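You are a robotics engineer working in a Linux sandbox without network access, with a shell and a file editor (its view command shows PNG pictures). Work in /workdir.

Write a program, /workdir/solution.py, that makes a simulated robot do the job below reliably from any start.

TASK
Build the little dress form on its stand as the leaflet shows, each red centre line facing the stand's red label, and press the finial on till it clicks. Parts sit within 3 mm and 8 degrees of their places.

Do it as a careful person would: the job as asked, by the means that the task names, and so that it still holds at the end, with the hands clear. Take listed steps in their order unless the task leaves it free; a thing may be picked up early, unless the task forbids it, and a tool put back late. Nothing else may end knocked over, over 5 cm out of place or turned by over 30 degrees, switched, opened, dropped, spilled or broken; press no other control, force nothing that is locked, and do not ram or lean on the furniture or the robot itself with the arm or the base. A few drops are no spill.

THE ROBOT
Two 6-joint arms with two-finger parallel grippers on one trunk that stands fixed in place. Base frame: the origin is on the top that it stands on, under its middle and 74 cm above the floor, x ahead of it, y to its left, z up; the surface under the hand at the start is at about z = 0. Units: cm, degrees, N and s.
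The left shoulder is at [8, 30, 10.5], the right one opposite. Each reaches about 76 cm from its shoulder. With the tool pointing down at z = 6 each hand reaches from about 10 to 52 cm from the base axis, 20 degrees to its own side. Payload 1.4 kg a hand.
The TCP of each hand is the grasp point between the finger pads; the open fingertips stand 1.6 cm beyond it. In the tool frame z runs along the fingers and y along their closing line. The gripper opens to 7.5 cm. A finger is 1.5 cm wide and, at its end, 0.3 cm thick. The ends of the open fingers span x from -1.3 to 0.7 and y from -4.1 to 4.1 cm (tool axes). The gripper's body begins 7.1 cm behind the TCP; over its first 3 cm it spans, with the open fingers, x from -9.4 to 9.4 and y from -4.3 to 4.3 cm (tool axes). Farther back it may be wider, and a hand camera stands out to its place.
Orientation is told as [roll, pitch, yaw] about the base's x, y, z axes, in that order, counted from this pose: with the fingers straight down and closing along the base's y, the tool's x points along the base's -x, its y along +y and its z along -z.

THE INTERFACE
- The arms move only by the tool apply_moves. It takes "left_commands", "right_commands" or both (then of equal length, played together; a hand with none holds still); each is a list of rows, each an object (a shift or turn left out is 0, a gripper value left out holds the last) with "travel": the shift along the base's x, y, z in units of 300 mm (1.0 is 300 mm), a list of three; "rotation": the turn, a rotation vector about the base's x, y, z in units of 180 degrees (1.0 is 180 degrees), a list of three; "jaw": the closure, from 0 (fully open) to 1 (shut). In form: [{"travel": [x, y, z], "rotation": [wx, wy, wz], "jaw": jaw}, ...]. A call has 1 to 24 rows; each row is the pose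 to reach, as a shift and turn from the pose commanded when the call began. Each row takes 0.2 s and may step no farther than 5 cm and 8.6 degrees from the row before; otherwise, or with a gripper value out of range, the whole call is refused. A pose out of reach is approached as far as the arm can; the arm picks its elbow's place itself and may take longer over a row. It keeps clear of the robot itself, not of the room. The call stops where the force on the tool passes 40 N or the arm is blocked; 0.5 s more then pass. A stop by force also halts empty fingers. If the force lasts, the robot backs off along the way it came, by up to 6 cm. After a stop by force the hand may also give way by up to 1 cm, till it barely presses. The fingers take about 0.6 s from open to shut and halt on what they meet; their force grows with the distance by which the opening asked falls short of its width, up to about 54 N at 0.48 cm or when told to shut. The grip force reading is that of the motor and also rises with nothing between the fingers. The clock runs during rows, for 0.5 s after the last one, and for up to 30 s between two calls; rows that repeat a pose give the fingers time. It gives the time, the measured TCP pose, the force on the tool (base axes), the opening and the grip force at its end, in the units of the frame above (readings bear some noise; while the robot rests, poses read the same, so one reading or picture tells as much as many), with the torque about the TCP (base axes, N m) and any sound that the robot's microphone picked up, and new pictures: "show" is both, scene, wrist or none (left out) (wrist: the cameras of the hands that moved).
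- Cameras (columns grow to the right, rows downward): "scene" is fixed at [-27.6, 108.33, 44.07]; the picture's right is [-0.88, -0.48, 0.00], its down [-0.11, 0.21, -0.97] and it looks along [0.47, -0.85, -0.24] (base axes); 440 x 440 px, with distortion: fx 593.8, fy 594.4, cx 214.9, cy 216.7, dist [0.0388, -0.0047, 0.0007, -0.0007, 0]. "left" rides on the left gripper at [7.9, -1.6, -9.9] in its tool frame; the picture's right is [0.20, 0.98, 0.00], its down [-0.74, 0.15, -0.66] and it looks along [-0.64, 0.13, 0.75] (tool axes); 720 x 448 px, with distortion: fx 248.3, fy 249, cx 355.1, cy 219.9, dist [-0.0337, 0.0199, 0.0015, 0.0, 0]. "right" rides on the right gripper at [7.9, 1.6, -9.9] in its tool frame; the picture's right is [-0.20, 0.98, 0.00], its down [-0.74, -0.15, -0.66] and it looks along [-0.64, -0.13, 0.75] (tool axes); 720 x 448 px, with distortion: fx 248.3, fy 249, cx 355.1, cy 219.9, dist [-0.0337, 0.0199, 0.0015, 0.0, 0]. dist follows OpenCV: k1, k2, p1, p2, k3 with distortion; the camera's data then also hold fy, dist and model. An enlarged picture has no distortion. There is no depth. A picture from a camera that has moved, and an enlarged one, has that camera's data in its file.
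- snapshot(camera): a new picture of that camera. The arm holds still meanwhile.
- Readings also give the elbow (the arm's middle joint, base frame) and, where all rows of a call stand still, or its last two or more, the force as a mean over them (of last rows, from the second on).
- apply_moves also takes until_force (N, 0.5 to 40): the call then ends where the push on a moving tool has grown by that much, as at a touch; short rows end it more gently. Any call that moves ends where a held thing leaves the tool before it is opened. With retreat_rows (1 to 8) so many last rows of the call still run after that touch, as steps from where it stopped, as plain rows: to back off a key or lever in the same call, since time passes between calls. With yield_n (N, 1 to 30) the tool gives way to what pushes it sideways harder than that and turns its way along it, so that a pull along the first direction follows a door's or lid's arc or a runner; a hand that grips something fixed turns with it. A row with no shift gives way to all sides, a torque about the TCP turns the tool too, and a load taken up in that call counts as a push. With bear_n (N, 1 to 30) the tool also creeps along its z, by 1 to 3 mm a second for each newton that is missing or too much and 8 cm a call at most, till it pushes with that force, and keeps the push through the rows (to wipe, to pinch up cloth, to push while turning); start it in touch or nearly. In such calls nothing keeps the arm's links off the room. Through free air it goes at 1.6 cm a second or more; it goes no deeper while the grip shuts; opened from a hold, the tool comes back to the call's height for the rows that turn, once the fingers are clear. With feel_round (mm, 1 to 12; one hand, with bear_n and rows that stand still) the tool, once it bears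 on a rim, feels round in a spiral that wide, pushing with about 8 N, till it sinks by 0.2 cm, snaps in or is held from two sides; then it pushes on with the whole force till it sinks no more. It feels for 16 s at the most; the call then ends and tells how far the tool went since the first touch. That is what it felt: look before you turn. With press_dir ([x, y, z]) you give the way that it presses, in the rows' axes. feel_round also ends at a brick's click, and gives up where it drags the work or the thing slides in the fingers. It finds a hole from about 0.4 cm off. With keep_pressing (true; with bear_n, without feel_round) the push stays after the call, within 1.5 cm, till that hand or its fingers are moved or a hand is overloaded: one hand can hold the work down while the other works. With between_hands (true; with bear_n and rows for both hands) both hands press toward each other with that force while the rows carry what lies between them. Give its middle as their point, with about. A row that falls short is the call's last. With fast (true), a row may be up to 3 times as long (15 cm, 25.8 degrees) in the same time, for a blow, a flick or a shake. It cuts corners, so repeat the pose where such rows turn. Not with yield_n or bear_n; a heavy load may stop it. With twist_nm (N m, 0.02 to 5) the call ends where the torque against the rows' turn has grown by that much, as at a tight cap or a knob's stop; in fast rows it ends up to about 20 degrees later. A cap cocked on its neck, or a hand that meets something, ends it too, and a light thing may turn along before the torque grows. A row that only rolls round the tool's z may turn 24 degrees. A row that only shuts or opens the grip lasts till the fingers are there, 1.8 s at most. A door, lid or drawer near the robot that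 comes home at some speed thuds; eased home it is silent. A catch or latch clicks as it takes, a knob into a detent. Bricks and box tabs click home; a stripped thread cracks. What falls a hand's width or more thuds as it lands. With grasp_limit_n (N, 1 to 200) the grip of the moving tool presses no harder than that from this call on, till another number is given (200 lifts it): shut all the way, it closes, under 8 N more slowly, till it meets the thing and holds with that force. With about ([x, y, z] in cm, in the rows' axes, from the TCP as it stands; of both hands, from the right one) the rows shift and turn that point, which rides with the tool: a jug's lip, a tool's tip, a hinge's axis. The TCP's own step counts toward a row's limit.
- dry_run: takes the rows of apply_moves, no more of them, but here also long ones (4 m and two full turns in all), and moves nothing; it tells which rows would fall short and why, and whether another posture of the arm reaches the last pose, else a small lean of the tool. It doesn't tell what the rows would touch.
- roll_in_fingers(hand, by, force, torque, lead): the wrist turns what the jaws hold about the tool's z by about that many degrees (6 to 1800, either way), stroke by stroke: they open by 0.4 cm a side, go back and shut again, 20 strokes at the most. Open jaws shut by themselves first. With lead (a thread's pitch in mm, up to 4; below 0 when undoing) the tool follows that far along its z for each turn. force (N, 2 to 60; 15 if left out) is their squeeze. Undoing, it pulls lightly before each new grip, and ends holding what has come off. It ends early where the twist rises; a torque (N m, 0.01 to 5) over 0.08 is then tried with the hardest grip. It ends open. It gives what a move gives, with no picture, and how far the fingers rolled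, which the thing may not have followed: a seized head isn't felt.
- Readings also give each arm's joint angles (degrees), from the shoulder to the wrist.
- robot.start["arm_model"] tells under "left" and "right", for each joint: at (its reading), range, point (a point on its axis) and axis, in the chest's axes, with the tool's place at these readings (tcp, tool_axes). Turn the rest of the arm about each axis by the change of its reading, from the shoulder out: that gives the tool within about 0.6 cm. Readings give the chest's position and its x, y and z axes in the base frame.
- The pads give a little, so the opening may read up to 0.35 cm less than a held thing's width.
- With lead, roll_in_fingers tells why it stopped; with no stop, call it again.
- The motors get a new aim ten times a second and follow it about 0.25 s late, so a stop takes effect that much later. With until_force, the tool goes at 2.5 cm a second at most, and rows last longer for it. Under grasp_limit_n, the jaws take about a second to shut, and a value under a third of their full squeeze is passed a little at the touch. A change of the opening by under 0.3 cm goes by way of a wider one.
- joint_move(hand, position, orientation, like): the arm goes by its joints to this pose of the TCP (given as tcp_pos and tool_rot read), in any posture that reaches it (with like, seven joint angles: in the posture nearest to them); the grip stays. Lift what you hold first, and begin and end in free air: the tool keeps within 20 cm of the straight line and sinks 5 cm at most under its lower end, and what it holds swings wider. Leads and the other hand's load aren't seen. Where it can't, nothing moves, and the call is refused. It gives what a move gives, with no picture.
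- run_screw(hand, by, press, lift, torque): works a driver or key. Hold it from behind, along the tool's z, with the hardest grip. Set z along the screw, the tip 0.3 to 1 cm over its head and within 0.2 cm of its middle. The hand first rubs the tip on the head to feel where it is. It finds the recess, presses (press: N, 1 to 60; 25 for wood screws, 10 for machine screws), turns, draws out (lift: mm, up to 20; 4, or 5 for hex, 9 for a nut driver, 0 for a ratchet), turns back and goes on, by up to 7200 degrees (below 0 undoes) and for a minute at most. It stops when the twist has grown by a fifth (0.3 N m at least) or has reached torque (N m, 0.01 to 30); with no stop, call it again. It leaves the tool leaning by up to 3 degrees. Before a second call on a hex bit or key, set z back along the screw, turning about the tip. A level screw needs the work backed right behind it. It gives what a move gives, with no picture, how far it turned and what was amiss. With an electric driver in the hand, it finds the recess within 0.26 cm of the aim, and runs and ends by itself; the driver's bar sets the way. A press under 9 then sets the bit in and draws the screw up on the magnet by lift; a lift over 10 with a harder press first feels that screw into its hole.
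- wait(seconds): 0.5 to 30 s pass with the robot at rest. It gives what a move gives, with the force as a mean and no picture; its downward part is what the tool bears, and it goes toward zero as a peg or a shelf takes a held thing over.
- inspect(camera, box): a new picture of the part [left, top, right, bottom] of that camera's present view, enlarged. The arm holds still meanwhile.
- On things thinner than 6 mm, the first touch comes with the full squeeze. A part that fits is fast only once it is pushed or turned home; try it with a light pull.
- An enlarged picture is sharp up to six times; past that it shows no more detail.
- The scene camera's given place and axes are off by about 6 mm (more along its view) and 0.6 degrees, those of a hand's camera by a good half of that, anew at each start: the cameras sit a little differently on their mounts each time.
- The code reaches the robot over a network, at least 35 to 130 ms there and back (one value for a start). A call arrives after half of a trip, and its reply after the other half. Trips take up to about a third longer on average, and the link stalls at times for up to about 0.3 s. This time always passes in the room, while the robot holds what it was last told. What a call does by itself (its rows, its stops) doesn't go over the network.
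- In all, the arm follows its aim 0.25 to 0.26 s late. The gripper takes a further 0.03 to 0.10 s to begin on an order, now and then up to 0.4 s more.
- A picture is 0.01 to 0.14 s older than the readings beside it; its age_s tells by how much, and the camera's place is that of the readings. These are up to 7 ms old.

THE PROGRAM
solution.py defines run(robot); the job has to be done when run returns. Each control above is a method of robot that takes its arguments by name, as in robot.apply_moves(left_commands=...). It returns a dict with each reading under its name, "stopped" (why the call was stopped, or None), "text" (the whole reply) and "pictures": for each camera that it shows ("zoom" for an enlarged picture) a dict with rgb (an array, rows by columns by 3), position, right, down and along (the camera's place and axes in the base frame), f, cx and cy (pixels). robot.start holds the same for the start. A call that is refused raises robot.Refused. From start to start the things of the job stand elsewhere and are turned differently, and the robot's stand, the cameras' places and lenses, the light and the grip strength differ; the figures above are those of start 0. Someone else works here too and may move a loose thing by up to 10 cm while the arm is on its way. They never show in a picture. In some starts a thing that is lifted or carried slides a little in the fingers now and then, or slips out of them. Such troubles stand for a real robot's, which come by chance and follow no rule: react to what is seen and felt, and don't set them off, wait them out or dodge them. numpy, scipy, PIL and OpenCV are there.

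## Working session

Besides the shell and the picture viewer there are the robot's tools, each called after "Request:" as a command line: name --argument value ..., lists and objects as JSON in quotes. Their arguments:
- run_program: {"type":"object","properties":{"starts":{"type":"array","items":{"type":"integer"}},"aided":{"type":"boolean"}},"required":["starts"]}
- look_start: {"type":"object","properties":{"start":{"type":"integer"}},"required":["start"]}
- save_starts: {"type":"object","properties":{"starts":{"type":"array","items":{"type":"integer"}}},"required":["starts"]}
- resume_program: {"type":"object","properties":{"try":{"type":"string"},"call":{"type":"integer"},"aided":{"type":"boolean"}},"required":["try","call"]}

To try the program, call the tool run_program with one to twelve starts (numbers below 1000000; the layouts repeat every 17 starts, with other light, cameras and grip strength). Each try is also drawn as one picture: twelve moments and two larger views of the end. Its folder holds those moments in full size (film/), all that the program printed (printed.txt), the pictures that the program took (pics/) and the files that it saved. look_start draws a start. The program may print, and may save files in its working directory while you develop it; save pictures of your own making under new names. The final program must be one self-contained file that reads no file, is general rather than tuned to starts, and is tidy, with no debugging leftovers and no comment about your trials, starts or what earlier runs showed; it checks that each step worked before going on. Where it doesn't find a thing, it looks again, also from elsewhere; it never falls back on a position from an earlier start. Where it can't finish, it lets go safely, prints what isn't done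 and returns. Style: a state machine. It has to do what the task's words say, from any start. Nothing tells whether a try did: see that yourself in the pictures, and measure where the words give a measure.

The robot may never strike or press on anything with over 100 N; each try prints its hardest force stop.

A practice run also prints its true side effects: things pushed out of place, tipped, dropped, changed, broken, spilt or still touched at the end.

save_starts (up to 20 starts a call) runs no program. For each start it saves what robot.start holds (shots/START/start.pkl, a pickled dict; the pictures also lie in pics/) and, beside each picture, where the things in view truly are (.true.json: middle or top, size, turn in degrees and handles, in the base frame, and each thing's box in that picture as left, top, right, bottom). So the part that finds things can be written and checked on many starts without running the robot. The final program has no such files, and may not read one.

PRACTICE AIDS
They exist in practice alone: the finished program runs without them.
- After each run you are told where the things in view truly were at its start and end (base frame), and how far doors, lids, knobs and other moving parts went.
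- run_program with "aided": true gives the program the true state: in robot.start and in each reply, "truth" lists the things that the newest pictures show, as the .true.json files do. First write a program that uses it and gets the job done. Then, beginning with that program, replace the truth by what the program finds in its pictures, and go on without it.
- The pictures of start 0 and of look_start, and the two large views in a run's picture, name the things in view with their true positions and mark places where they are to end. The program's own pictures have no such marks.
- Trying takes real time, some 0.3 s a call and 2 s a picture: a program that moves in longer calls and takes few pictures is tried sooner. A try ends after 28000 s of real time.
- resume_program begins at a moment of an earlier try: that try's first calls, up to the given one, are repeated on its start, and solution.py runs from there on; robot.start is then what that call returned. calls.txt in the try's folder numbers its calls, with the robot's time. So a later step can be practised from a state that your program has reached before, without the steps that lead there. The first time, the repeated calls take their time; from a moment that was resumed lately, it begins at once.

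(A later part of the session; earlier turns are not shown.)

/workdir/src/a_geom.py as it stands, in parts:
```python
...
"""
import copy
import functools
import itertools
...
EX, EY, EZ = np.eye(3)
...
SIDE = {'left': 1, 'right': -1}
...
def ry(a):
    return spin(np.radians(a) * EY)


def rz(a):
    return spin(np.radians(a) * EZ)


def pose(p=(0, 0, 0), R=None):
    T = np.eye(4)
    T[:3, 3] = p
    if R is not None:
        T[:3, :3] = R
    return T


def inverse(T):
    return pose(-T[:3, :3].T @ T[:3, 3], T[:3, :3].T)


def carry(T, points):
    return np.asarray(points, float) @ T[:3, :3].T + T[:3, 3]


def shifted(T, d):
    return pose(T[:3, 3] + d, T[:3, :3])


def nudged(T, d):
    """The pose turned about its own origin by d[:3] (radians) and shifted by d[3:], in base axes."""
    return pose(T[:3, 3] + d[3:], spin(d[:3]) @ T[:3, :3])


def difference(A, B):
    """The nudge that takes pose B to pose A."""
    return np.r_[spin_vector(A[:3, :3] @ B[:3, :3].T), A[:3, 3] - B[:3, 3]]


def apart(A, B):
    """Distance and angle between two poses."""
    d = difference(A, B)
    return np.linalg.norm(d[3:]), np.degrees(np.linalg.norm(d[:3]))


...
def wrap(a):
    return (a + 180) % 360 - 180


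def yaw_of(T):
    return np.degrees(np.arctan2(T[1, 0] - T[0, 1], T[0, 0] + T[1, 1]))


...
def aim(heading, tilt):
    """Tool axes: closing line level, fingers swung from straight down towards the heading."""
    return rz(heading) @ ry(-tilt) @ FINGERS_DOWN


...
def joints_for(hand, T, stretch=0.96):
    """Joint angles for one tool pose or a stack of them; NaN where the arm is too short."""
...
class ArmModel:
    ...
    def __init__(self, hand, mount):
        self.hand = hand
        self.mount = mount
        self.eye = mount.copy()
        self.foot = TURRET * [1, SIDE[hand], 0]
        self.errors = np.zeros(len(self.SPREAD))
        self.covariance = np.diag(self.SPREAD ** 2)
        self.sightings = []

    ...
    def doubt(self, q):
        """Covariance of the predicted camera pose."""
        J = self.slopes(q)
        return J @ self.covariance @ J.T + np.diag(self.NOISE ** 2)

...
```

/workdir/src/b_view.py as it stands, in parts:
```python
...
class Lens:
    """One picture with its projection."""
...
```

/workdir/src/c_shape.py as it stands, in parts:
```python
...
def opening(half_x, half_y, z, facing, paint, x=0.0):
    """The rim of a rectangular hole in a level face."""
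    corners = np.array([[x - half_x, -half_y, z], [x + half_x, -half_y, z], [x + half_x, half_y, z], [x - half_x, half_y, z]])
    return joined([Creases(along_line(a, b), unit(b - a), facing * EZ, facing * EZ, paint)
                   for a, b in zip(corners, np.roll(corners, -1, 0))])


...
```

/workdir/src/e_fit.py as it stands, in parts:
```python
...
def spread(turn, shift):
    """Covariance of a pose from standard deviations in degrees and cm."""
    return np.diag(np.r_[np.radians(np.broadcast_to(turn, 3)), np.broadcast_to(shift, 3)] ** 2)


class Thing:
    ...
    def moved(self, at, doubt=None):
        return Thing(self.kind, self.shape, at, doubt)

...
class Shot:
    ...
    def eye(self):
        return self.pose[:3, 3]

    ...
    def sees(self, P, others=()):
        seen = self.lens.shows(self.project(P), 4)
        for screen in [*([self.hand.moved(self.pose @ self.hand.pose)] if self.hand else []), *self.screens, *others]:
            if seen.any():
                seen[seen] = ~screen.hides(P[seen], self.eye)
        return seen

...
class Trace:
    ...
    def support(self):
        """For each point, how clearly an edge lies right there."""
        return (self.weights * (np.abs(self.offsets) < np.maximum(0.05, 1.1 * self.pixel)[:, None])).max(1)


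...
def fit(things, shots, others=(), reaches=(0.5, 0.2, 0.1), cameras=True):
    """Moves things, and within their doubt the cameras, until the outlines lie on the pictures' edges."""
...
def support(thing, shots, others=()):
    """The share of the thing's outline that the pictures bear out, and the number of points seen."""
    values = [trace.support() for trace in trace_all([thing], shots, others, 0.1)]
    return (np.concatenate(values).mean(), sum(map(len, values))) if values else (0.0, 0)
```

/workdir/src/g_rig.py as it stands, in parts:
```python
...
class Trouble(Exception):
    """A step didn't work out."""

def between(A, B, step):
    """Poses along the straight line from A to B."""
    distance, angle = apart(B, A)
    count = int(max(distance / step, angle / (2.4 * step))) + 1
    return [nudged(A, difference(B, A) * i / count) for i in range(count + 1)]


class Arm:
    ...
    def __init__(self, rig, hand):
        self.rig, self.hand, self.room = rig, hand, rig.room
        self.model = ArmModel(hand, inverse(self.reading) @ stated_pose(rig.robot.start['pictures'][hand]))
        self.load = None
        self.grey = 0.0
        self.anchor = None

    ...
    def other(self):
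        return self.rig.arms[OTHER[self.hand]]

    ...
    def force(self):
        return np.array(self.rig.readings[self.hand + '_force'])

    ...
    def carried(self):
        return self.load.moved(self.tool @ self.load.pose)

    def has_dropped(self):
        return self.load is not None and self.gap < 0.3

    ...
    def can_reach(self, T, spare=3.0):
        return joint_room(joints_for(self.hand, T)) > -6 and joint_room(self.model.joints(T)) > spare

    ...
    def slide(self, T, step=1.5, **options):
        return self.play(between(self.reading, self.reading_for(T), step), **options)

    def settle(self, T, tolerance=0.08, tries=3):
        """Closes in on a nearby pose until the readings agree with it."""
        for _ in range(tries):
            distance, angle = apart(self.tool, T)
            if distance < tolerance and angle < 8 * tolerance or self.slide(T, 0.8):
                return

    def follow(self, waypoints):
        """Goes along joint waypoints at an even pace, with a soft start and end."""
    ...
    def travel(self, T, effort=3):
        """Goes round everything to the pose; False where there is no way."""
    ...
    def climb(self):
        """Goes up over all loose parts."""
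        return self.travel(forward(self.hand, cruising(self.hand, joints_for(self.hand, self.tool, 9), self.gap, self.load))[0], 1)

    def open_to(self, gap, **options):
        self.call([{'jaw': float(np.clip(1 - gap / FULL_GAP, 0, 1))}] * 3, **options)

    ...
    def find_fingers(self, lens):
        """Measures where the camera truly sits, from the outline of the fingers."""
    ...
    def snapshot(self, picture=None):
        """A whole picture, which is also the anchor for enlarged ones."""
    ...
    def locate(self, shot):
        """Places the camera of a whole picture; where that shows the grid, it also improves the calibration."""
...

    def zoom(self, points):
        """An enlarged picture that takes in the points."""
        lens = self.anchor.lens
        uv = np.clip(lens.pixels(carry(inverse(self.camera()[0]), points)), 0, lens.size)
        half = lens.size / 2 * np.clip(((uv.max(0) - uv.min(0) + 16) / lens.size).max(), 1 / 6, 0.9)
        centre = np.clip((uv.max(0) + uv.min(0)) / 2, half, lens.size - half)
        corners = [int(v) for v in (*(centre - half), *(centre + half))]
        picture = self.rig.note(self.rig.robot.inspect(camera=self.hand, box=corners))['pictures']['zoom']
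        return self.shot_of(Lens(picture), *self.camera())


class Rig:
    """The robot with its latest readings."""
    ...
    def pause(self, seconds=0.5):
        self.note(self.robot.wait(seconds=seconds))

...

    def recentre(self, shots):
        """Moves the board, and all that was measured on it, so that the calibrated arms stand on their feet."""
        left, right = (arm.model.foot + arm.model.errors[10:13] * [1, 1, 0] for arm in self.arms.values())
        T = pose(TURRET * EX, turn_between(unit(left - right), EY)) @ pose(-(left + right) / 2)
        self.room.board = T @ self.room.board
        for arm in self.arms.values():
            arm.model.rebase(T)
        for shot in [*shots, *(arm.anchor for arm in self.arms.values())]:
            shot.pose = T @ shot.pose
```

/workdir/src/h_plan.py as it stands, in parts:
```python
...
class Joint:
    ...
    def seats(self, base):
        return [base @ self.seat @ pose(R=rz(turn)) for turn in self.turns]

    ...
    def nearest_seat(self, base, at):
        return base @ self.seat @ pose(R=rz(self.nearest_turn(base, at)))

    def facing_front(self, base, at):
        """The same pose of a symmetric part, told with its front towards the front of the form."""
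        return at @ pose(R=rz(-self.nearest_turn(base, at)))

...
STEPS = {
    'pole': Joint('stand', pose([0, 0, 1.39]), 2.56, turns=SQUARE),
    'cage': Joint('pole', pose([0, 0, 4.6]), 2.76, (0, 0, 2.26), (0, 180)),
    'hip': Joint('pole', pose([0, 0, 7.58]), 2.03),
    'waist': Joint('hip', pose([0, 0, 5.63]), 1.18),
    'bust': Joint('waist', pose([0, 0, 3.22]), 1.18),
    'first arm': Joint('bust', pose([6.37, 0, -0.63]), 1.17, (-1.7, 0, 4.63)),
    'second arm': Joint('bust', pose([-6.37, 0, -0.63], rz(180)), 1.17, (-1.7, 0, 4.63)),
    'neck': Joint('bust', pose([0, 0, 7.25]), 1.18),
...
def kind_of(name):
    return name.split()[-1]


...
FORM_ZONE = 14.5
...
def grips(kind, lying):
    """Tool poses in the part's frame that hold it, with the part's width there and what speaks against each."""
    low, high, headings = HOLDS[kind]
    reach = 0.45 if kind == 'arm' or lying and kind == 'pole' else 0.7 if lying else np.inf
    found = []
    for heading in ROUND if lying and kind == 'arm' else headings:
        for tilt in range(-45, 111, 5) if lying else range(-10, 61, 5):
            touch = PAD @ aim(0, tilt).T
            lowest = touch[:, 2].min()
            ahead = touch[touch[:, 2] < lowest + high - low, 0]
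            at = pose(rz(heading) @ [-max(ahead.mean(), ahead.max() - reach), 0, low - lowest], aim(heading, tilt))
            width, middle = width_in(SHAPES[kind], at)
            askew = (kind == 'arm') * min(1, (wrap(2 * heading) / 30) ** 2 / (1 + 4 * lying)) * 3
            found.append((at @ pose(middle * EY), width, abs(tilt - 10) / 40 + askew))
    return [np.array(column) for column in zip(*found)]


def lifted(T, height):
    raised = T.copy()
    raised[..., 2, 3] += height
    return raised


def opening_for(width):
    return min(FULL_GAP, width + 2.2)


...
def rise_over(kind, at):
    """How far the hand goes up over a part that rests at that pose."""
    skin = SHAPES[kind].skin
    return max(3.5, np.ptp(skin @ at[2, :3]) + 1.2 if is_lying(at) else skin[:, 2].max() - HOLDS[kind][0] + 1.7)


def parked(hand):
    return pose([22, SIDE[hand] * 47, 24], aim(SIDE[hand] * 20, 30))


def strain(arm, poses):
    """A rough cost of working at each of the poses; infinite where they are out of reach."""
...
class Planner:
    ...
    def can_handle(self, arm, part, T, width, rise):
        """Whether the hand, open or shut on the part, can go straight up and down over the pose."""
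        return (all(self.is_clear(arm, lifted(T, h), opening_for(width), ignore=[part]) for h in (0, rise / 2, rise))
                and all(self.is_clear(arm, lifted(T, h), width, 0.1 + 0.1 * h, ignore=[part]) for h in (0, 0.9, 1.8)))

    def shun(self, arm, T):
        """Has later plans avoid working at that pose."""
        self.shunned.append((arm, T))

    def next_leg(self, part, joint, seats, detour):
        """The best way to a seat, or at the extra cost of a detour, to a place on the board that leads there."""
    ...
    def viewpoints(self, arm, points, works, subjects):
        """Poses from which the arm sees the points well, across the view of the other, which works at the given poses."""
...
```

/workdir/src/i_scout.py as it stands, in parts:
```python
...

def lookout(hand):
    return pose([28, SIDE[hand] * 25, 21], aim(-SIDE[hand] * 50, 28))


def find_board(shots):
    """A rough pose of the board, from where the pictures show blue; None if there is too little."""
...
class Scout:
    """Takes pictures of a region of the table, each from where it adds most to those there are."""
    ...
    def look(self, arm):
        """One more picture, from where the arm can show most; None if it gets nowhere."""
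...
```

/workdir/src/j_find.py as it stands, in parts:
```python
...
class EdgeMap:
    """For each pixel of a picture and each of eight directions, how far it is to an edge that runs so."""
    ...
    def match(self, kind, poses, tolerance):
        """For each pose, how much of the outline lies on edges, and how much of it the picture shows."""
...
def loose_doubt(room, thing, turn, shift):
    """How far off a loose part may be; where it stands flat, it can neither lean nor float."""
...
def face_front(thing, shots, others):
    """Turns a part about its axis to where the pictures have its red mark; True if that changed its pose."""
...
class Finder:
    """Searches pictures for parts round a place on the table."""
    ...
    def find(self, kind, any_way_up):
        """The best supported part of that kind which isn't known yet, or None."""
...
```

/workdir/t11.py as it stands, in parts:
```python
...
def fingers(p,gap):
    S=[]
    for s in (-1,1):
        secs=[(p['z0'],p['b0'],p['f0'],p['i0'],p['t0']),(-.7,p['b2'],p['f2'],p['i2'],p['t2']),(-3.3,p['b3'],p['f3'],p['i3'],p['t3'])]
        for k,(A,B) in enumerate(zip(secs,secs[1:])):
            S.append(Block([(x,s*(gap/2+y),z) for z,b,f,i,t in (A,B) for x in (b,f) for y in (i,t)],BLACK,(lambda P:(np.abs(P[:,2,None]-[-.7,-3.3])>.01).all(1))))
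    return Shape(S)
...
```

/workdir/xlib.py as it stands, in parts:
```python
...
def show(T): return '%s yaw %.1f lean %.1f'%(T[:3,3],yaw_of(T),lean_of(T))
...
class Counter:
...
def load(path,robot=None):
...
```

```bash
cd /workdir && python3 - <<'EOF'
p='src/h_plan.py'; s=open(p).read()
s=s.replace("range(-45, 111, 5)","range(-45, 91, 5)")
s=s.replace("askew = (kind == 'arm') * min(1, (wrap(2 * heading) / 30) ** 2 / (1 + 4 * lying)) * 3","askew = (kind == 'arm') * min(3, (wrap(2 * heading) / (70 if lying else 30)) ** 2)")
open(p,'w').write(s)
EOF
cat > src/k_eyes.py <<'EOF'

# ---------------------------------------------------------------- keeping track of things

# Everything that is to be found, in the order in which it is looked for.
KIT = ('stand', 'holder', 'hip', 'bust', 'waist', 'cage', 'pole', 'first arm', 'second arm', 'neck', 'finial', 'plate')
PLAIN, PRESENT = 0.55, 0.4


def points_of(thing, every=5):
    return carry(thing.pose, thing.shape.skin[::every])


class Eyes:
    """Knows where the things of the kit are, and keeps that in step with what the cameras show."""

    def __init__(self, planner):
        self.planner, self.rig, self.room = planner, planner.rig, planner.room
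        self.parts = {}
        self.last_seen = {}
        self.doubted = []

    @property
    def missing(self):
        return [name for name in KIT if name not in self.parts]

    def forget(self, name):
        thing = self.parts.pop(name)
        self.last_seen[name] = thing.middle
        if thing in self.room.things:
            self.room.things.remove(thing)

    def calibrate(self):
        """Finds the fingers and the board, and returns the pictures taken for that."""
        arms, taken = list(self.rig.arms.values()), []
        for arm in arms:
            picture = self.rig.robot.start['pictures'][arm.hand]
            arm.find_fingers(Lens(picture))
            taken.append((arm, arm.snapshot(picture)))
        for turn in (0, 35, -30):
            for arm in arms:
                start = arm.tool
                way = [start, lifted(start @ pose(R=ry(-22)), 6)] if turn == 0 else [start]
                arm.follow([joints_for(arm.hand, T, 9) for T in [*way, lookout(arm.hand, turn)]])
                self.rig.pause()
                taken.append((arm, arm.snapshot()))
                if arm.model.eye is arm.model.mount:
                    arm.find_fingers(taken[-1][1].lens)
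            self.room.board = find_board([shot for _, shot in taken])
            if self.room.board is not None:
                for arm, shot in taken[::-1]:
                    arm.locate(shot)
                if all(arm.model.sightings for arm in arms):
                    break
        if self.room.board is None:
            raise Trouble('the project board is nowhere to be seen')
        self.rig.recentre([shot for _, shot in taken])
        return taken

    def look_round(self, scout, arm, looks):
        self.rig.park(arm.other)
        return [(arm, shot) for shot in (scout.look(arm) for _ in range(looks)) if shot]

    def survey(self, taken):
        """Looks over the whole table with both hands and finds what it can."""
        scout = Scout(self.planner, self.room.board[:3, 3], 45, [shot for _, shot in taken])
        for arm in self.rig.arms.values():
            taken = taken + self.look_round(scout, arm, 5)
        for arm, shot in taken:
            if not shot.located:
                arm.locate(shot)
        self.rig.recentre(scout.shots)
        finder = Finder(self.room, self.room.board[:3, 3], 58)
        for shot in scout.shots:
            finder.add(shot)
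        self.identify(finder)
        return scout, finder

    def search(self, centre, radius, looks, tools=None):
        """Looks round a place, with one free hand after the other, until nothing is missing."""
        arms = sorted((arm for arm in self.rig.arms.values() if not arm.load), key=lambda arm: -SIDE[arm.hand] * centre[1])
        for arm in arms:
            arm.climb()
        self.room.unseen = 10.5
        scout, finder = tools or (Scout(self.planner, centre, radius), Finder(self.room, centre, radius + 10))
        for arm in arms:
            for _, shot in self.look_round(scout, arm, looks):
                finder.add(shot)
            self.identify(finder)
            if not self.missing:
                break

    def identify(self, finder):
        for any_way_up in (False, True):
            for name in self.missing:
                thing = finder.find(kind_of(name), any_way_up)
                if thing:
                    self.parts[name] = thing
                    self.room.things.append(thing)
                    log('   found', name, thing)
        if not self.missing:
            self.room.unseen = 0.0

    def refit(self, thing, shots, starts, doubt, base=None):
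        """Fits a thing, and its base with it, from one start after the other until it shows plainly; tells the support."""
        others = [other for other in self.room.things if other not in (thing, base)]
        best = (-1.0, None, None)
        for at, reach in starts:
            trial, cameras = [thing.moved(at)], [copy.copy(shot) for shot in shots]
            for _ in range(2):
                trial[0].doubt = doubt(trial[0], reach)
                trial[1:] = [base.moved(base.pose, spread([0.3, 0.3, 1], [0.16 * reach] * 2 + [0.03]))] if base else []
                fit(trial, cameras, others, [r for r in (1.2, 0.8, 0.45, 0.2, 0.1) if r <= reach])
                if not face_front(trial[0], cameras, others + trial[1:]):
                    break
            share, count = support(trial[0], cameras, others + trial[1:])
            best = max(best, (share * min(1, count / 40), trial, cameras), key=lambda item: item[0])
            if best[0] > PLAIN:
                break
        log('      refit', thing.kind, '%.2f' % best[0], best[1], shots, others)
        if best[0] > PRESENT:
            for known, fitted in zip([*shots, thing, base], best[2] + best[1]):
                known.pose = fitted.pose
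        return best[0]

    def confirm(self, thing, arm):
        """Measures a loose part from close by; tells the error of the arm's pose there, or None if the part is gone."""
        shot = arm.zoom(points_of(thing))
        starts = [(thing.pose, 0.5), (thing.pose, 1.2)]
        if self.refit(thing, [shot], starts, lambda part, reach: loose_doubt(self.room, part, 8 * reach, 0.6 * reach)) > PRESENT:
            return arm.error_in(shot)
        return None

    def measure_load(self, arm, shots, reach, base=None):
        """Measures how the part lies in the fingers, even if it has slid; tells the error of the arm's pose, or None."""
        held, tool = arm.carried(), arm.tool
        slides = [pose([x, 0, z], ry(turn)) for x, z, turn in
                  [(0, 0, 0), (0, 0.8, 0), (0, 0, 14), (0, 0, -14), (0.8, 0.3, 0), (-0.8, 0.3, 0), (0, 0.5, 28), (0, 0.5, -28)]]
        starts = [(held.pose, reach)] + [(tool @ slide @ arm.load.pose, 1.2) for slide in slides]
        for shot in shots:
            shot.doubt = shot.doubt + spread(0.1, 0.05)
        if self.refit(held, shots, starts, lambda part, width: spread(6 * width ** 2, 0.5 * width ** 2), base) <= PRESENT:
            return None
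        error = arm.error_in(shots[0])
        arm.load.pose = inverse(tool) @ error @ held.pose
        return error

    def check_round(self, shot):
        """Forgets the things that the picture should show and doesn't; True if there are any."""
        edges, gone = EdgeMap(shot), []
        for name, thing in self.parts.items():
            if thing in self.room.things and np.linalg.norm(thing.middle - shot.eye) < 36 and self.doubted.count(name) < 2:
                in_view = shot.sees(points_of(thing), [other for other in self.room.things if other is not thing]).mean()
                (hits,), (total,) = edges.match(thing.kind, thing.pose[None], 0.6)
                if in_view > 0.75 and total > 0.7 and thing.pose[2, 3] < 4 and name != 'holder':
                    log('      round', name, '%.2f' % (hits / total))
                    if hits < 0.2 * total:
                        gone.append(name)
        for name in gone:
            self.doubted.append(name)
        return gone
EOF
cat > src/l_job.py <<'EOF'

# ---------------------------------------------------------------- the job

MOST_SETBACKS = 14
MOST_LEGS = 70
SEATED = np.array([0.22, 0.2, 7.0])


class State(enum.Enum):
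    SURVEY = enum.auto()
    SEARCH = enum.auto()
    CHOOSE = enum.auto()
    FETCH = enum.auto()
    SET_DOWN = enum.auto()
    PRESENT = enum.auto()
    LINE_UP = enum.auto()
    ENTER = enum.auto()
    SEAT = enum.auto()
    PRESS = enum.auto()
    RELEASE = enum.auto()
    CHECK = enum.auto()
    AUDIT = enum.auto()
    RECOVER = enum.auto()
    WITHDRAW = enum.auto()
    END = enum.auto()


class Job:
    """The state machine: each state is the method of that name, which returns the next state."""

    def __init__(self, robot):
        self.rig = Rig(robot)
        self.room = self.rig.room
        self.planner = Planner(self.rig)
        self.eyes = Eyes(self.planner)
        self.parts = self.eyes.parts
        self.built = []
        self.name = self.leg = self.error = self.trouble = None
        self.setbacks = collections.Counter()
        self.legs = self.attempts = 0
        self.clicked = False

    def run(self):
        state = State.SURVEY
        while state is not State.END:
            log('STATE', state, self)
            try:
                state = getattr(self, state.name.lower())()
            except (Trouble, self.rig.robot.Refused) as trouble:
                log('TROUBLE', trouble)
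                self.trouble = trouble
                self.setbacks[self.name] += 1
                hopeless = self.room.board is None or self.setbacks[self.name] > MOST_SETBACKS
                state = State.END if state is State.WITHDRAW else State.WITHDRAW if hopeless else State.RECOVER
        self.report()

    def report(self):
        undone = [name for name in STEPS if name not in self.built]
        if undone:
            print(f"Not done: {', '.join(undone)} not in place ({self.trouble}).")
        elif not self.clicked:
            print('The form is built, but the finial was not heard to click.')
        else:
            print('The form is built and the finial has clicked.')

    @property
    def arm(self):
        return self.leg.arm

    @property
    def joint(self):
        return STEPS[self.name]

    @property
    def base(self):
        return self.parts[self.joint.base]

    def place_of(self, name):
        """The pose that a part has in the form, or will have."""
        if name == 'stand' or name in self.built:
            return self.parts[name].pose
        return self.place_of(STEPS[name].base) @ STEPS[name].seat

    def lose(self, *names):
        """Gives things up as missing; what rests on them is no longer built."""
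        for name in names:
            if name in self.parts:
                self.eyes.forget(name)
            if name in self.built:
                self.built.remove(name)
            self.lose(*(other for other in self.built if STEPS[other].base == name))
        return State.SEARCH

    # ---- finding

    def survey(self):
        tools = self.eyes.survey(self.eyes.calibrate())
        if self.eyes.missing:
            self.eyes.search(self.room.board[:3, 3], 45, 3, tools)
        if all(name in self.parts for name in ('first arm', 'second arm')):
            arms = sorted((self.parts['first arm'], self.parts['second arm']), key=lambda part: part.pose[1, 3])
            self.parts['first arm'], self.parts['second arm'] = arms
        return State.CHOOSE

    def search(self):
        """Looks for what is missing, first round where it was, then all over the table."""
        self.setbacks[self.name] += 1
        for name in self.eyes.missing:
            if name not in self.parts and name in self.eyes.last_seen:
                self.eyes.search(self.eyes.last_seen.pop(name), 15, 3)
        if self.eyes.missing:
            self.eyes.search(self.room.board[:3, 3], 50, 6)
        if self.eyes.missing:
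            self.setbacks[self.name] += 3
            raise Trouble(f"{', '.join(self.eyes.missing)} not found")
        return State.CHOOSE

    # ---- moving parts

    def plan(self, name, detour):
        """Sets the next leg for a part; False if there is none."""
        joint = STEPS[name]
        leg = self.planner.next_leg(self.parts[name], joint, joint.seats(self.place_of(joint.base)), detour)
        if leg:
            self.name, self.leg, self.attempts = name, leg, 0
        log('   plan', name, detour, leg)
        return leg is not None

    def choose(self):
        """Decides which part goes where next: to its seat, to a better place on the board, or out of the way."""
        self.legs += 1
        if self.legs > MOST_LEGS or self.setbacks[self.name] > MOST_SETBACKS:
            return State.WITHDRAW
        if self.eyes.missing:
            return State.SEARCH
        loose = [name for name in STEPS if name not in self.built]
        if not loose:
            return State.AUDIT
        holder = next((arm for arm in self.rig.arms.values() if arm.load), None)
        if holder:
            self.parts[self.name].pose = holder.carried().pose
            if self.plan(self.name, 4 if self.name == loose[0] and self.attempts < 6 else -np.inf):
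                return State.PRESENT if self.leg.final else State.SET_DOWN
            raise Trouble(f'there is no place for the {self.name}')

        def distance(name, place):
            return np.linalg.norm((self.parts[name].middle - place)[:2])

        form = self.parts['stand'].middle
        for name in loose[1:]:
            if name not in ('cage', 'hip', 'waist') and distance(name, form) < FORM_ZONE and self.plan(name, -np.inf):
                return State.FETCH
        staged = self.name == loose[0] and self.leg and not self.leg.final
        if self.plan(loose[0], 99 if staged else 4):
            return State.FETCH
        self.setbacks[self.name] += 1
        for name in sorted(loose[1:], key=lambda other: distance(other, self.parts[loose[0]].middle)):
            if distance(name, self.parts[loose[0]].middle) < 18 and self.plan(name, -np.inf):
                return State.FETCH
        raise Trouble(f'there is no way to take the {loose[0]}')

    def go(self, T):
        """Takes the working arm to a pose, or has later plans avoid that pose."""
        self.rig.park(self.arm.other)
        if not self.arm.travel(T):
            self.planner.shun(self.arm, self.leg.goal @ self.leg.grip if self.arm.load else self.parts[self.name].pose @ self.leg.grip)
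            raise Trouble(f'there is no way for the {self.arm.hand} arm')
        self.rig.pause()
        return self.eyes.check_round(self.arm.snapshot())

    def fetch(self):
        arm, leg, part = self.arm, self.leg, self.parts[self.name]
        believed, rise = part.pose, rise_over(part.kind, part.pose)
        arm.open_to(max(arm.gap, opening_for(leg.width)) if self.rig.is_crowded(arm) else opening_for(leg.width))
        gone = self.go(lifted(believed @ leg.grip, rise))
        error = None if gone else self.eyes.confirm(part, arm)
        if error is None:
            return self.lose(*gone or [self.name])
        if part.kind in ('plate', 'finial'):
            part.pose = part.pose @ pose(R=rz(-yaw_of(inverse(believed) @ part.pose)))
        if (np.array(apart(part.pose, believed)) > [0.6, 7]).any():
            return State.CHOOSE
        grip = error @ part.pose @ leg.grip
        arm.slide(lifted(grip, 1.2), 1.0, until_force=20)
        arm.settle(lifted(grip, 1.2), 0.1, until_force=20)
        arm.slide(grip, 0.6, until_force=20)
        arm.settle(grip, 0.06, until_force=20)
        log('   at', difference(arm.tool, grip)[3:], arm.force)
        if apart(arm.tool, grip)[0] < 0.35:
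            arm.open_to(0)
            log('   gap', arm.gap, leg.width)
            if -0.5 < arm.gap - leg.width < 0.35:
                self.room.things.remove(part)
                arm.load = part.moved(inverse(leg.grip))
                arm.slide(lifted(arm.tool, rise), 1.0)
                return State.PRESENT if leg.final else State.SET_DOWN
            arm.open_to(opening_for(leg.width))
        arm.slide(lifted(arm.tool, rise), 1.0)
        self.planner.shun(arm, grip)
        raise Trouble(f'the fingers missed the {self.name}')

    def has_slid(self, rise):
        """Whether the part lies so differently in the fingers that the leg has to be planned anew."""
        grip = inverse(self.arm.load.pose)
        if self.leg.final:
            grip = inverse(self.leg.goal) @ self.joint.nearest_seat(self.base.pose, self.arm.carried().pose) @ grip
        distance, angle = apart(grip, self.leg.grip)
        log('   slid', '%.2f %.1f' % (distance, angle))
        return (distance > 0.3 or angle > 5) and (angle > 35 or not self.planner.can_handle(
            self.arm, None, self.leg.goal @ grip, self.leg.width, rise))

    def set_down(self):
        arm, leg, part = self.arm, self.leg, self.parts[self.name]
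        rise = rise_over(part.kind, leg.goal)
        gone = self.go(lifted(leg.goal @ inverse(arm.load.pose), rise))
        if gone:
            return self.lose(*gone)
        before = arm.load.pose
        error = self.eyes.measure_load(arm, [arm.zoom(points_of(arm.carried()))], 0.8)
        if apart(before, arm.load.pose)[1] > 35:
            leg.goal, leg.grip = leg.goal @ inverse(before) @ arm.load.pose, inverse(arm.load.pose)
            leg.goal = pose(leg.goal[:3, 3], rz(yaw_of(leg.goal)))
        if self.has_slid(rise):
            return State.CHOOSE
        down = (np.eye(4) if error is None else error) @ leg.goal @ inverse(arm.load.pose)
        arm.slide(lifted(down, 0.9), 1.0, until_force=15)
        for _ in range(3):
            arm.slide(lifted(down, -0.1), 0.3, until_force=12)
            log('   down', difference(arm.tool, down)[3:], arm.force)
            if arm.tool[2, 3] < down[2, 3] + 0.08 or arm.force[2] > 4:
                break
        part.pose = shifted(leg.goal, (arm.tool - down)[:3, 3] * [1, 1, 0])
        self.let_go(rise)
        arm.snapshot()
        return State.CHOOSE if self.eyes.confirm(part, arm) is not None else self.lose(self.name)

    def let_go(self, rise):
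        self.arm.load = None
        self.room.things.append(self.parts[self.name])
        self.arm.open_to(opening_for(self.leg.width))
        self.arm.slide(lifted(self.arm.tool, rise), 0.8)
        self.rig.pause()

    # ---- joining parts

    def target(self, height):
        """The pose of the hand that has the part at this height over its seat."""
        return self.error @ lifted(self.leg.goal, height) @ inverse(self.arm.load.pose)

    def off(self):
        """Where the held part is by the readings, from its seat."""
        return (self.arm.tool - self.target(0))[:3, 3]

    def zooms(self, part):
        near = points_of(self.base)
        near = near[np.linalg.norm(near - carry(part.pose, self.joint.mouth), axis=1) < 7 + self.joint.hover / 2]
        return [arm.zoom(np.r_[points_of(part), near]) for arm in (self.arm, self.arm.other)]

    def measure(self, reach=0.5):
        """Measures the held part against its seat with both cameras; tells how far it is off sideways, in height and in angle."""
        self.rig.pause()
        shots = self.zooms(self.arm.carried())
        self.error = self.eyes.measure_load(self.arm, shots, reach, self.base)
        if self.error is None:
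            self.attempts += 3
            raise Trouble(f'the {self.name} does not show in the fingers')
        held = self.arm.load.moved(inverse(self.error) @ self.arm.carried().pose)
        share = support(self.base, shots, [*self.room.things, held])[0]
        log('   measure', np.round(self.joint.offset(self.base.pose, held.pose), 2), 'base %.2f' % share, self.arm.force)
        if share < 0.3:
            self.lose(self.joint.base)
            raise Trouble(f'the {self.joint.base} has moved')
        if not self.has_slid(self.joint.hover):
            self.leg.goal = self.joint.nearest_seat(self.base.pose, held.pose)
            self.leg.grip = inverse(self.arm.load.pose)
            return self.joint.offset(self.base.pose, held.pose)
        raise Trouble(f'the {self.name} has slid in the fingers')

    def present(self):
        """Brings the part over its seat, and the other hand's camera to where it sees the joint."""
        arm, joint = self.arm, self.joint
        seated = self.leg.goal @ inverse(arm.load.pose)
        gone = self.go(lifted(seated, joint.hover))
        if gone:
            return self.lose(*gone)
        entering = arm.load.moved(lifted(self.leg.goal, joint.entry + 0.5))
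        points = np.r_[points_of(entering, 7), points_of(self.base, 7)]
        points = points[np.linalg.norm(points - carry(entering.pose, joint.mouth), axis=1) < 5]
        works = [lifted(seated, height) for height in (joint.hover, 0, joint.hover + 2)]
        views = self.planner.viewpoints(arm.other, points, works, [self.parts[name] for name in ('stand', *self.built)])
        if not any(arm.other.travel(T, 1) for T in views[self.attempts // 3:] + views):
            log('   no viewpoint', len(views))
        self.rig.pause()
        arm.other.snapshot()
        self.measure(0.8)
        return State.LINE_UP

    def line_up(self):
        """Brings the part's mouth right over the opening."""
        arm, entry = self.arm, self.joint.entry
        arm.slide(self.target(max(self.off()[2], entry + 0.8)), 0.4)
        arm.slide(self.target(entry + 0.8), 0.4, until_force=15)
        for _ in range(3):
            arm.slide(self.target(entry + 0.35), 0.3, until_force=15)
            log('   settle', self.off(), arm.force)
            if np.hypot(*self.off()[:2]) < 0.05 or self.off()[2] > entry + 0.75:
                break
        if self.measure()[0] > 0.06:
            arm.slide(self.target(entry + 0.25), 0.3, until_force=15)
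        return State.ENTER

    def push(self, height, force, aside=0.0):
        self.arm.slide(shifted(self.target(height), aside), 0.12, until_force=force)
        log('   push %.2f' % height, self.off(), self.arm.force)

    def enter(self):
        """Lowers the part into the opening; after a miss it aims a little to one side or another."""
        entry = self.joint.entry
        aside = rz(137 * self.attempts) @ EX * min(0.12, 0.04 * max(0, self.attempts - 1))
        for _ in range(2):
            self.push(entry - 0.35, 12, aside)
            if self.off()[2] < entry - 0.2 or self.arm.force[2] > 3:
                break
        if self.measure()[1] < entry - 0.15:
            return State.PRESS if self.name == 'finial' else State.SEAT
        return self.back_off()

    def back_off(self):
        self.attempts += 1
        self.arm.slide(lifted(self.arm.tool, max(1.0, self.joint.entry + 1 - self.off()[2])), 0.3)
        if self.attempts % 3:
            self.measure()
            return State.LINE_UP
        raise Trouble(f'the {self.name} does not go in')

    def seat(self):
        for height in (self.joint.entry / 3, 0.05):
            self.push(height, 12)
        for _ in range(4):
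            self.push(-0.15, 20)
            if self.measure()[1] < 0.12:
                return State.RELEASE
        return State.RELEASE if self.off()[2] < SEATED[1] else self.back_off()

    def press(self):
        """Presses the finial on until it clicks."""
        self.rig.heard = ''
        for height in (0.22, 0.05, *[-0.2] * 10):
            self.push(height, 20)
            self.clicked = any(sound in self.rig.heard for sound in ('snap', 'click'))
            if self.clicked or self.arm.force[2] > 28:
                break
        height = self.measure()[1]
        return State.RELEASE if height < 0.15 and (self.clicked or self.attempts) else self.back_off()

    def release(self):
        arm = self.arm
        self.parts[self.name].pose = self.joint.facing_front(self.base.pose, inverse(self.error) @ arm.carried().pose)
        for _ in range(4):
            arm.slide(lifted(arm.tool, 0.1), 0.1)
            log('   eased', self.off(), arm.force)
            if arm.force[2] < 3:
                break
        self.let_go(self.joint.hover)
        return State.CHECK

    def check(self):
        """Looks whether the part sits in its place without the hand."""
        part, joint = self.parts[self.name], self.joint
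        starts = [(part.pose, 0.5), (joint.nearest_seat(self.base.pose, part.pose), 0.8), (part.pose, 1.2)]
        if self.eyes.refit(part, self.zooms(part), starts, lambda _, reach: spread(5 * reach, 0.4 * reach), self.base) <= PRESENT:
            return self.lose(self.name)
        offset = np.abs(joint.offset(self.base.pose, part.pose))
        log('   check', self.name, np.round(offset, 2), part)
        if (offset < SEATED).all() and (self.name != 'finial' or self.clicked or self.attempts):
            part.pose = joint.facing_front(self.base.pose, part.pose)
            self.built.append(self.name)
            return State.CHOOSE
        raise Trouble(f'the {self.name} does not sit in its place')

    # ---- ending

    def audit(self):
        return State.WITHDRAW

    def recover(self):
        """Gets clear after a setback, and takes stock of a part that has left the fingers."""
        self.room.unseen = 10.5 if 'stand' not in self.parts else 0.0
        if self.leg and self.arm.has_dropped():
            part, self.arm.load = self.parts[self.name], self.arm.load
            part.pose, self.arm.load = self.arm.carried().pose, None
            near_seat = self.leg.final and apart(part.pose, self.leg.goal)[0] < self.joint.hover + 1
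            self.arm.raise_by(3.0)
            if not near_seat:
                return self.lose(self.name)
            self.room.things.append(part)
            self.arm.open_to(opening_for(self.leg.width))
            self.rig.pause()
            return State.CHECK
        if self.leg and self.arm.load and self.leg.final:
            height = self.arm.carried().pose[2, 3] - self.leg.goal[2, 3]
            self.arm.raise_by(np.clip(self.joint.hover - height, 0, self.joint.hover))
        self.rig.pause()
        return State.CHOOSE

    def withdraw(self):
        """Puts down what is still held and takes both hands away."""
        if self.room.board is not None:
            if self.leg and self.arm.load and not self.arm.has_dropped() and self.plan(self.name, -np.inf):
                self.set_down()
            for arm in (self.arm.other, self.arm) if self.leg else self.rig.arms.values():
                self.rig.park(arm)
        return State.END


def run(robot):
    Job(robot).run()
EOF
python3 - <<'EOF'
p='/workdir/src/g_rig.py'; s=open(p).read()
s=s.replace('''    def settle(self, T, tolerance=0.08, tries=3):
        """Closes in on a nearby pose until the readings agree with it."""
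        for _ in range(tries):
            distance, angle = apart(self.tool, T)
            if distance < tolerance and angle < 8 * tolerance or self.slide(T, 0.8):
                return
''','''    def settle(self, T, tolerance, **options):
        """Closes in on a nearby pose until the readings agree with it."""
        for _ in range(3):
            distance, angle = apart(self.tool, T)
            if distance < tolerance and angle < 8 * tolerance or self.slide(T, 0.5, **options) or self.force[2] > 8:
                return

    def raise_by(self, height):
        if height > 0.2 and self.can_reach(lifted(self.tool, height), 0):
            self.slide(lifted(self.tool, height), 0.6)
''')
s=s.replace('''    def zoom(self''','''    def error_in(self, shot):
        """What takes a pose as this camera's picture has it to the pose as the arm's readings would have it."""
        return self.tool @ self.model.eye @ inverse(shot.pose)

    def zoom(self''')
s=s.replace('''    def recentre(self''','''    def park(self, arm):
        """Takes an empty hand out of the way, if need be after the other one."""
        def go(mover):
            return mover.load or apart(mover.tool, parked(mover.hand))[0] < 3 or mover.travel(parked(mover.hand))

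        if not (go(arm) or go(arm.other) and go(arm)):
            raise Trouble(f'the {arm.hand} arm finds no way out')

    def recentre(self''')
s=s.replace('''def between(A''','''def parked(hand):
    return pose([22, SIDE[hand] * 47, 24], aim(SIDE[hand] * 20, 30))


def between(A''')
open(p,'w').write(s)
p='/workdir/src/h_plan.py'; s=open(p).read()
s=s.replace('''def parked(hand):
    return pose([22, SIDE[hand] * 47, 24], aim(SIDE[hand] * 20, 30))


''','')
s=s.replace('''def lifted(T, height):
    raised = T.copy()
    raised[..., 2, 3] += height
    return raised


''','')
open(p,'w').write(s)
p='/workdir/src/a_geom.py'; s=open(p).read()
s=s.replace('''def nudged(T, d):''','''def lifted(T, height):
    raised = T.copy()
    raised[..., 2, 3] += height
    return raised


def nudged(T, d):''')
s=s.replace("import copy\n","import collections\nimport copy\nimport enum\n")
s=s.replace("self.eye = mount.copy()","self.eye = mount")
open(p,'w').write(s)
p='/workdir/src/i_scout.py'; s=open(p).read()
s=s.replace('''def lookout(hand):
    return pose([28, SIDE[hand] * 25, 21], aim(-SIDE[hand] * 50, 28))''','''def lookout(hand, turn):
    return pose([28, SIDE[hand] * 25, 21], aim(SIDE[hand] * (turn - 50), 28))''')
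open(p,'w').write(s)
p='/workdir/src/l_job.py'; s=open(p).read()
s=s.replace("arm.open_to(max(arm.gap, opening_for(leg.width)) if self.rig.is_crowded(arm) else opening_for(leg.width))","arm.open_to(opening_for(leg.width))")
s=s.replace("""            part, self.arm.load = self.parts[self.name], self.arm.load
""","""            part = self.parts[self.name]
""")
open(p,'w').write(s)
EOF
```

```text
(no output)
```

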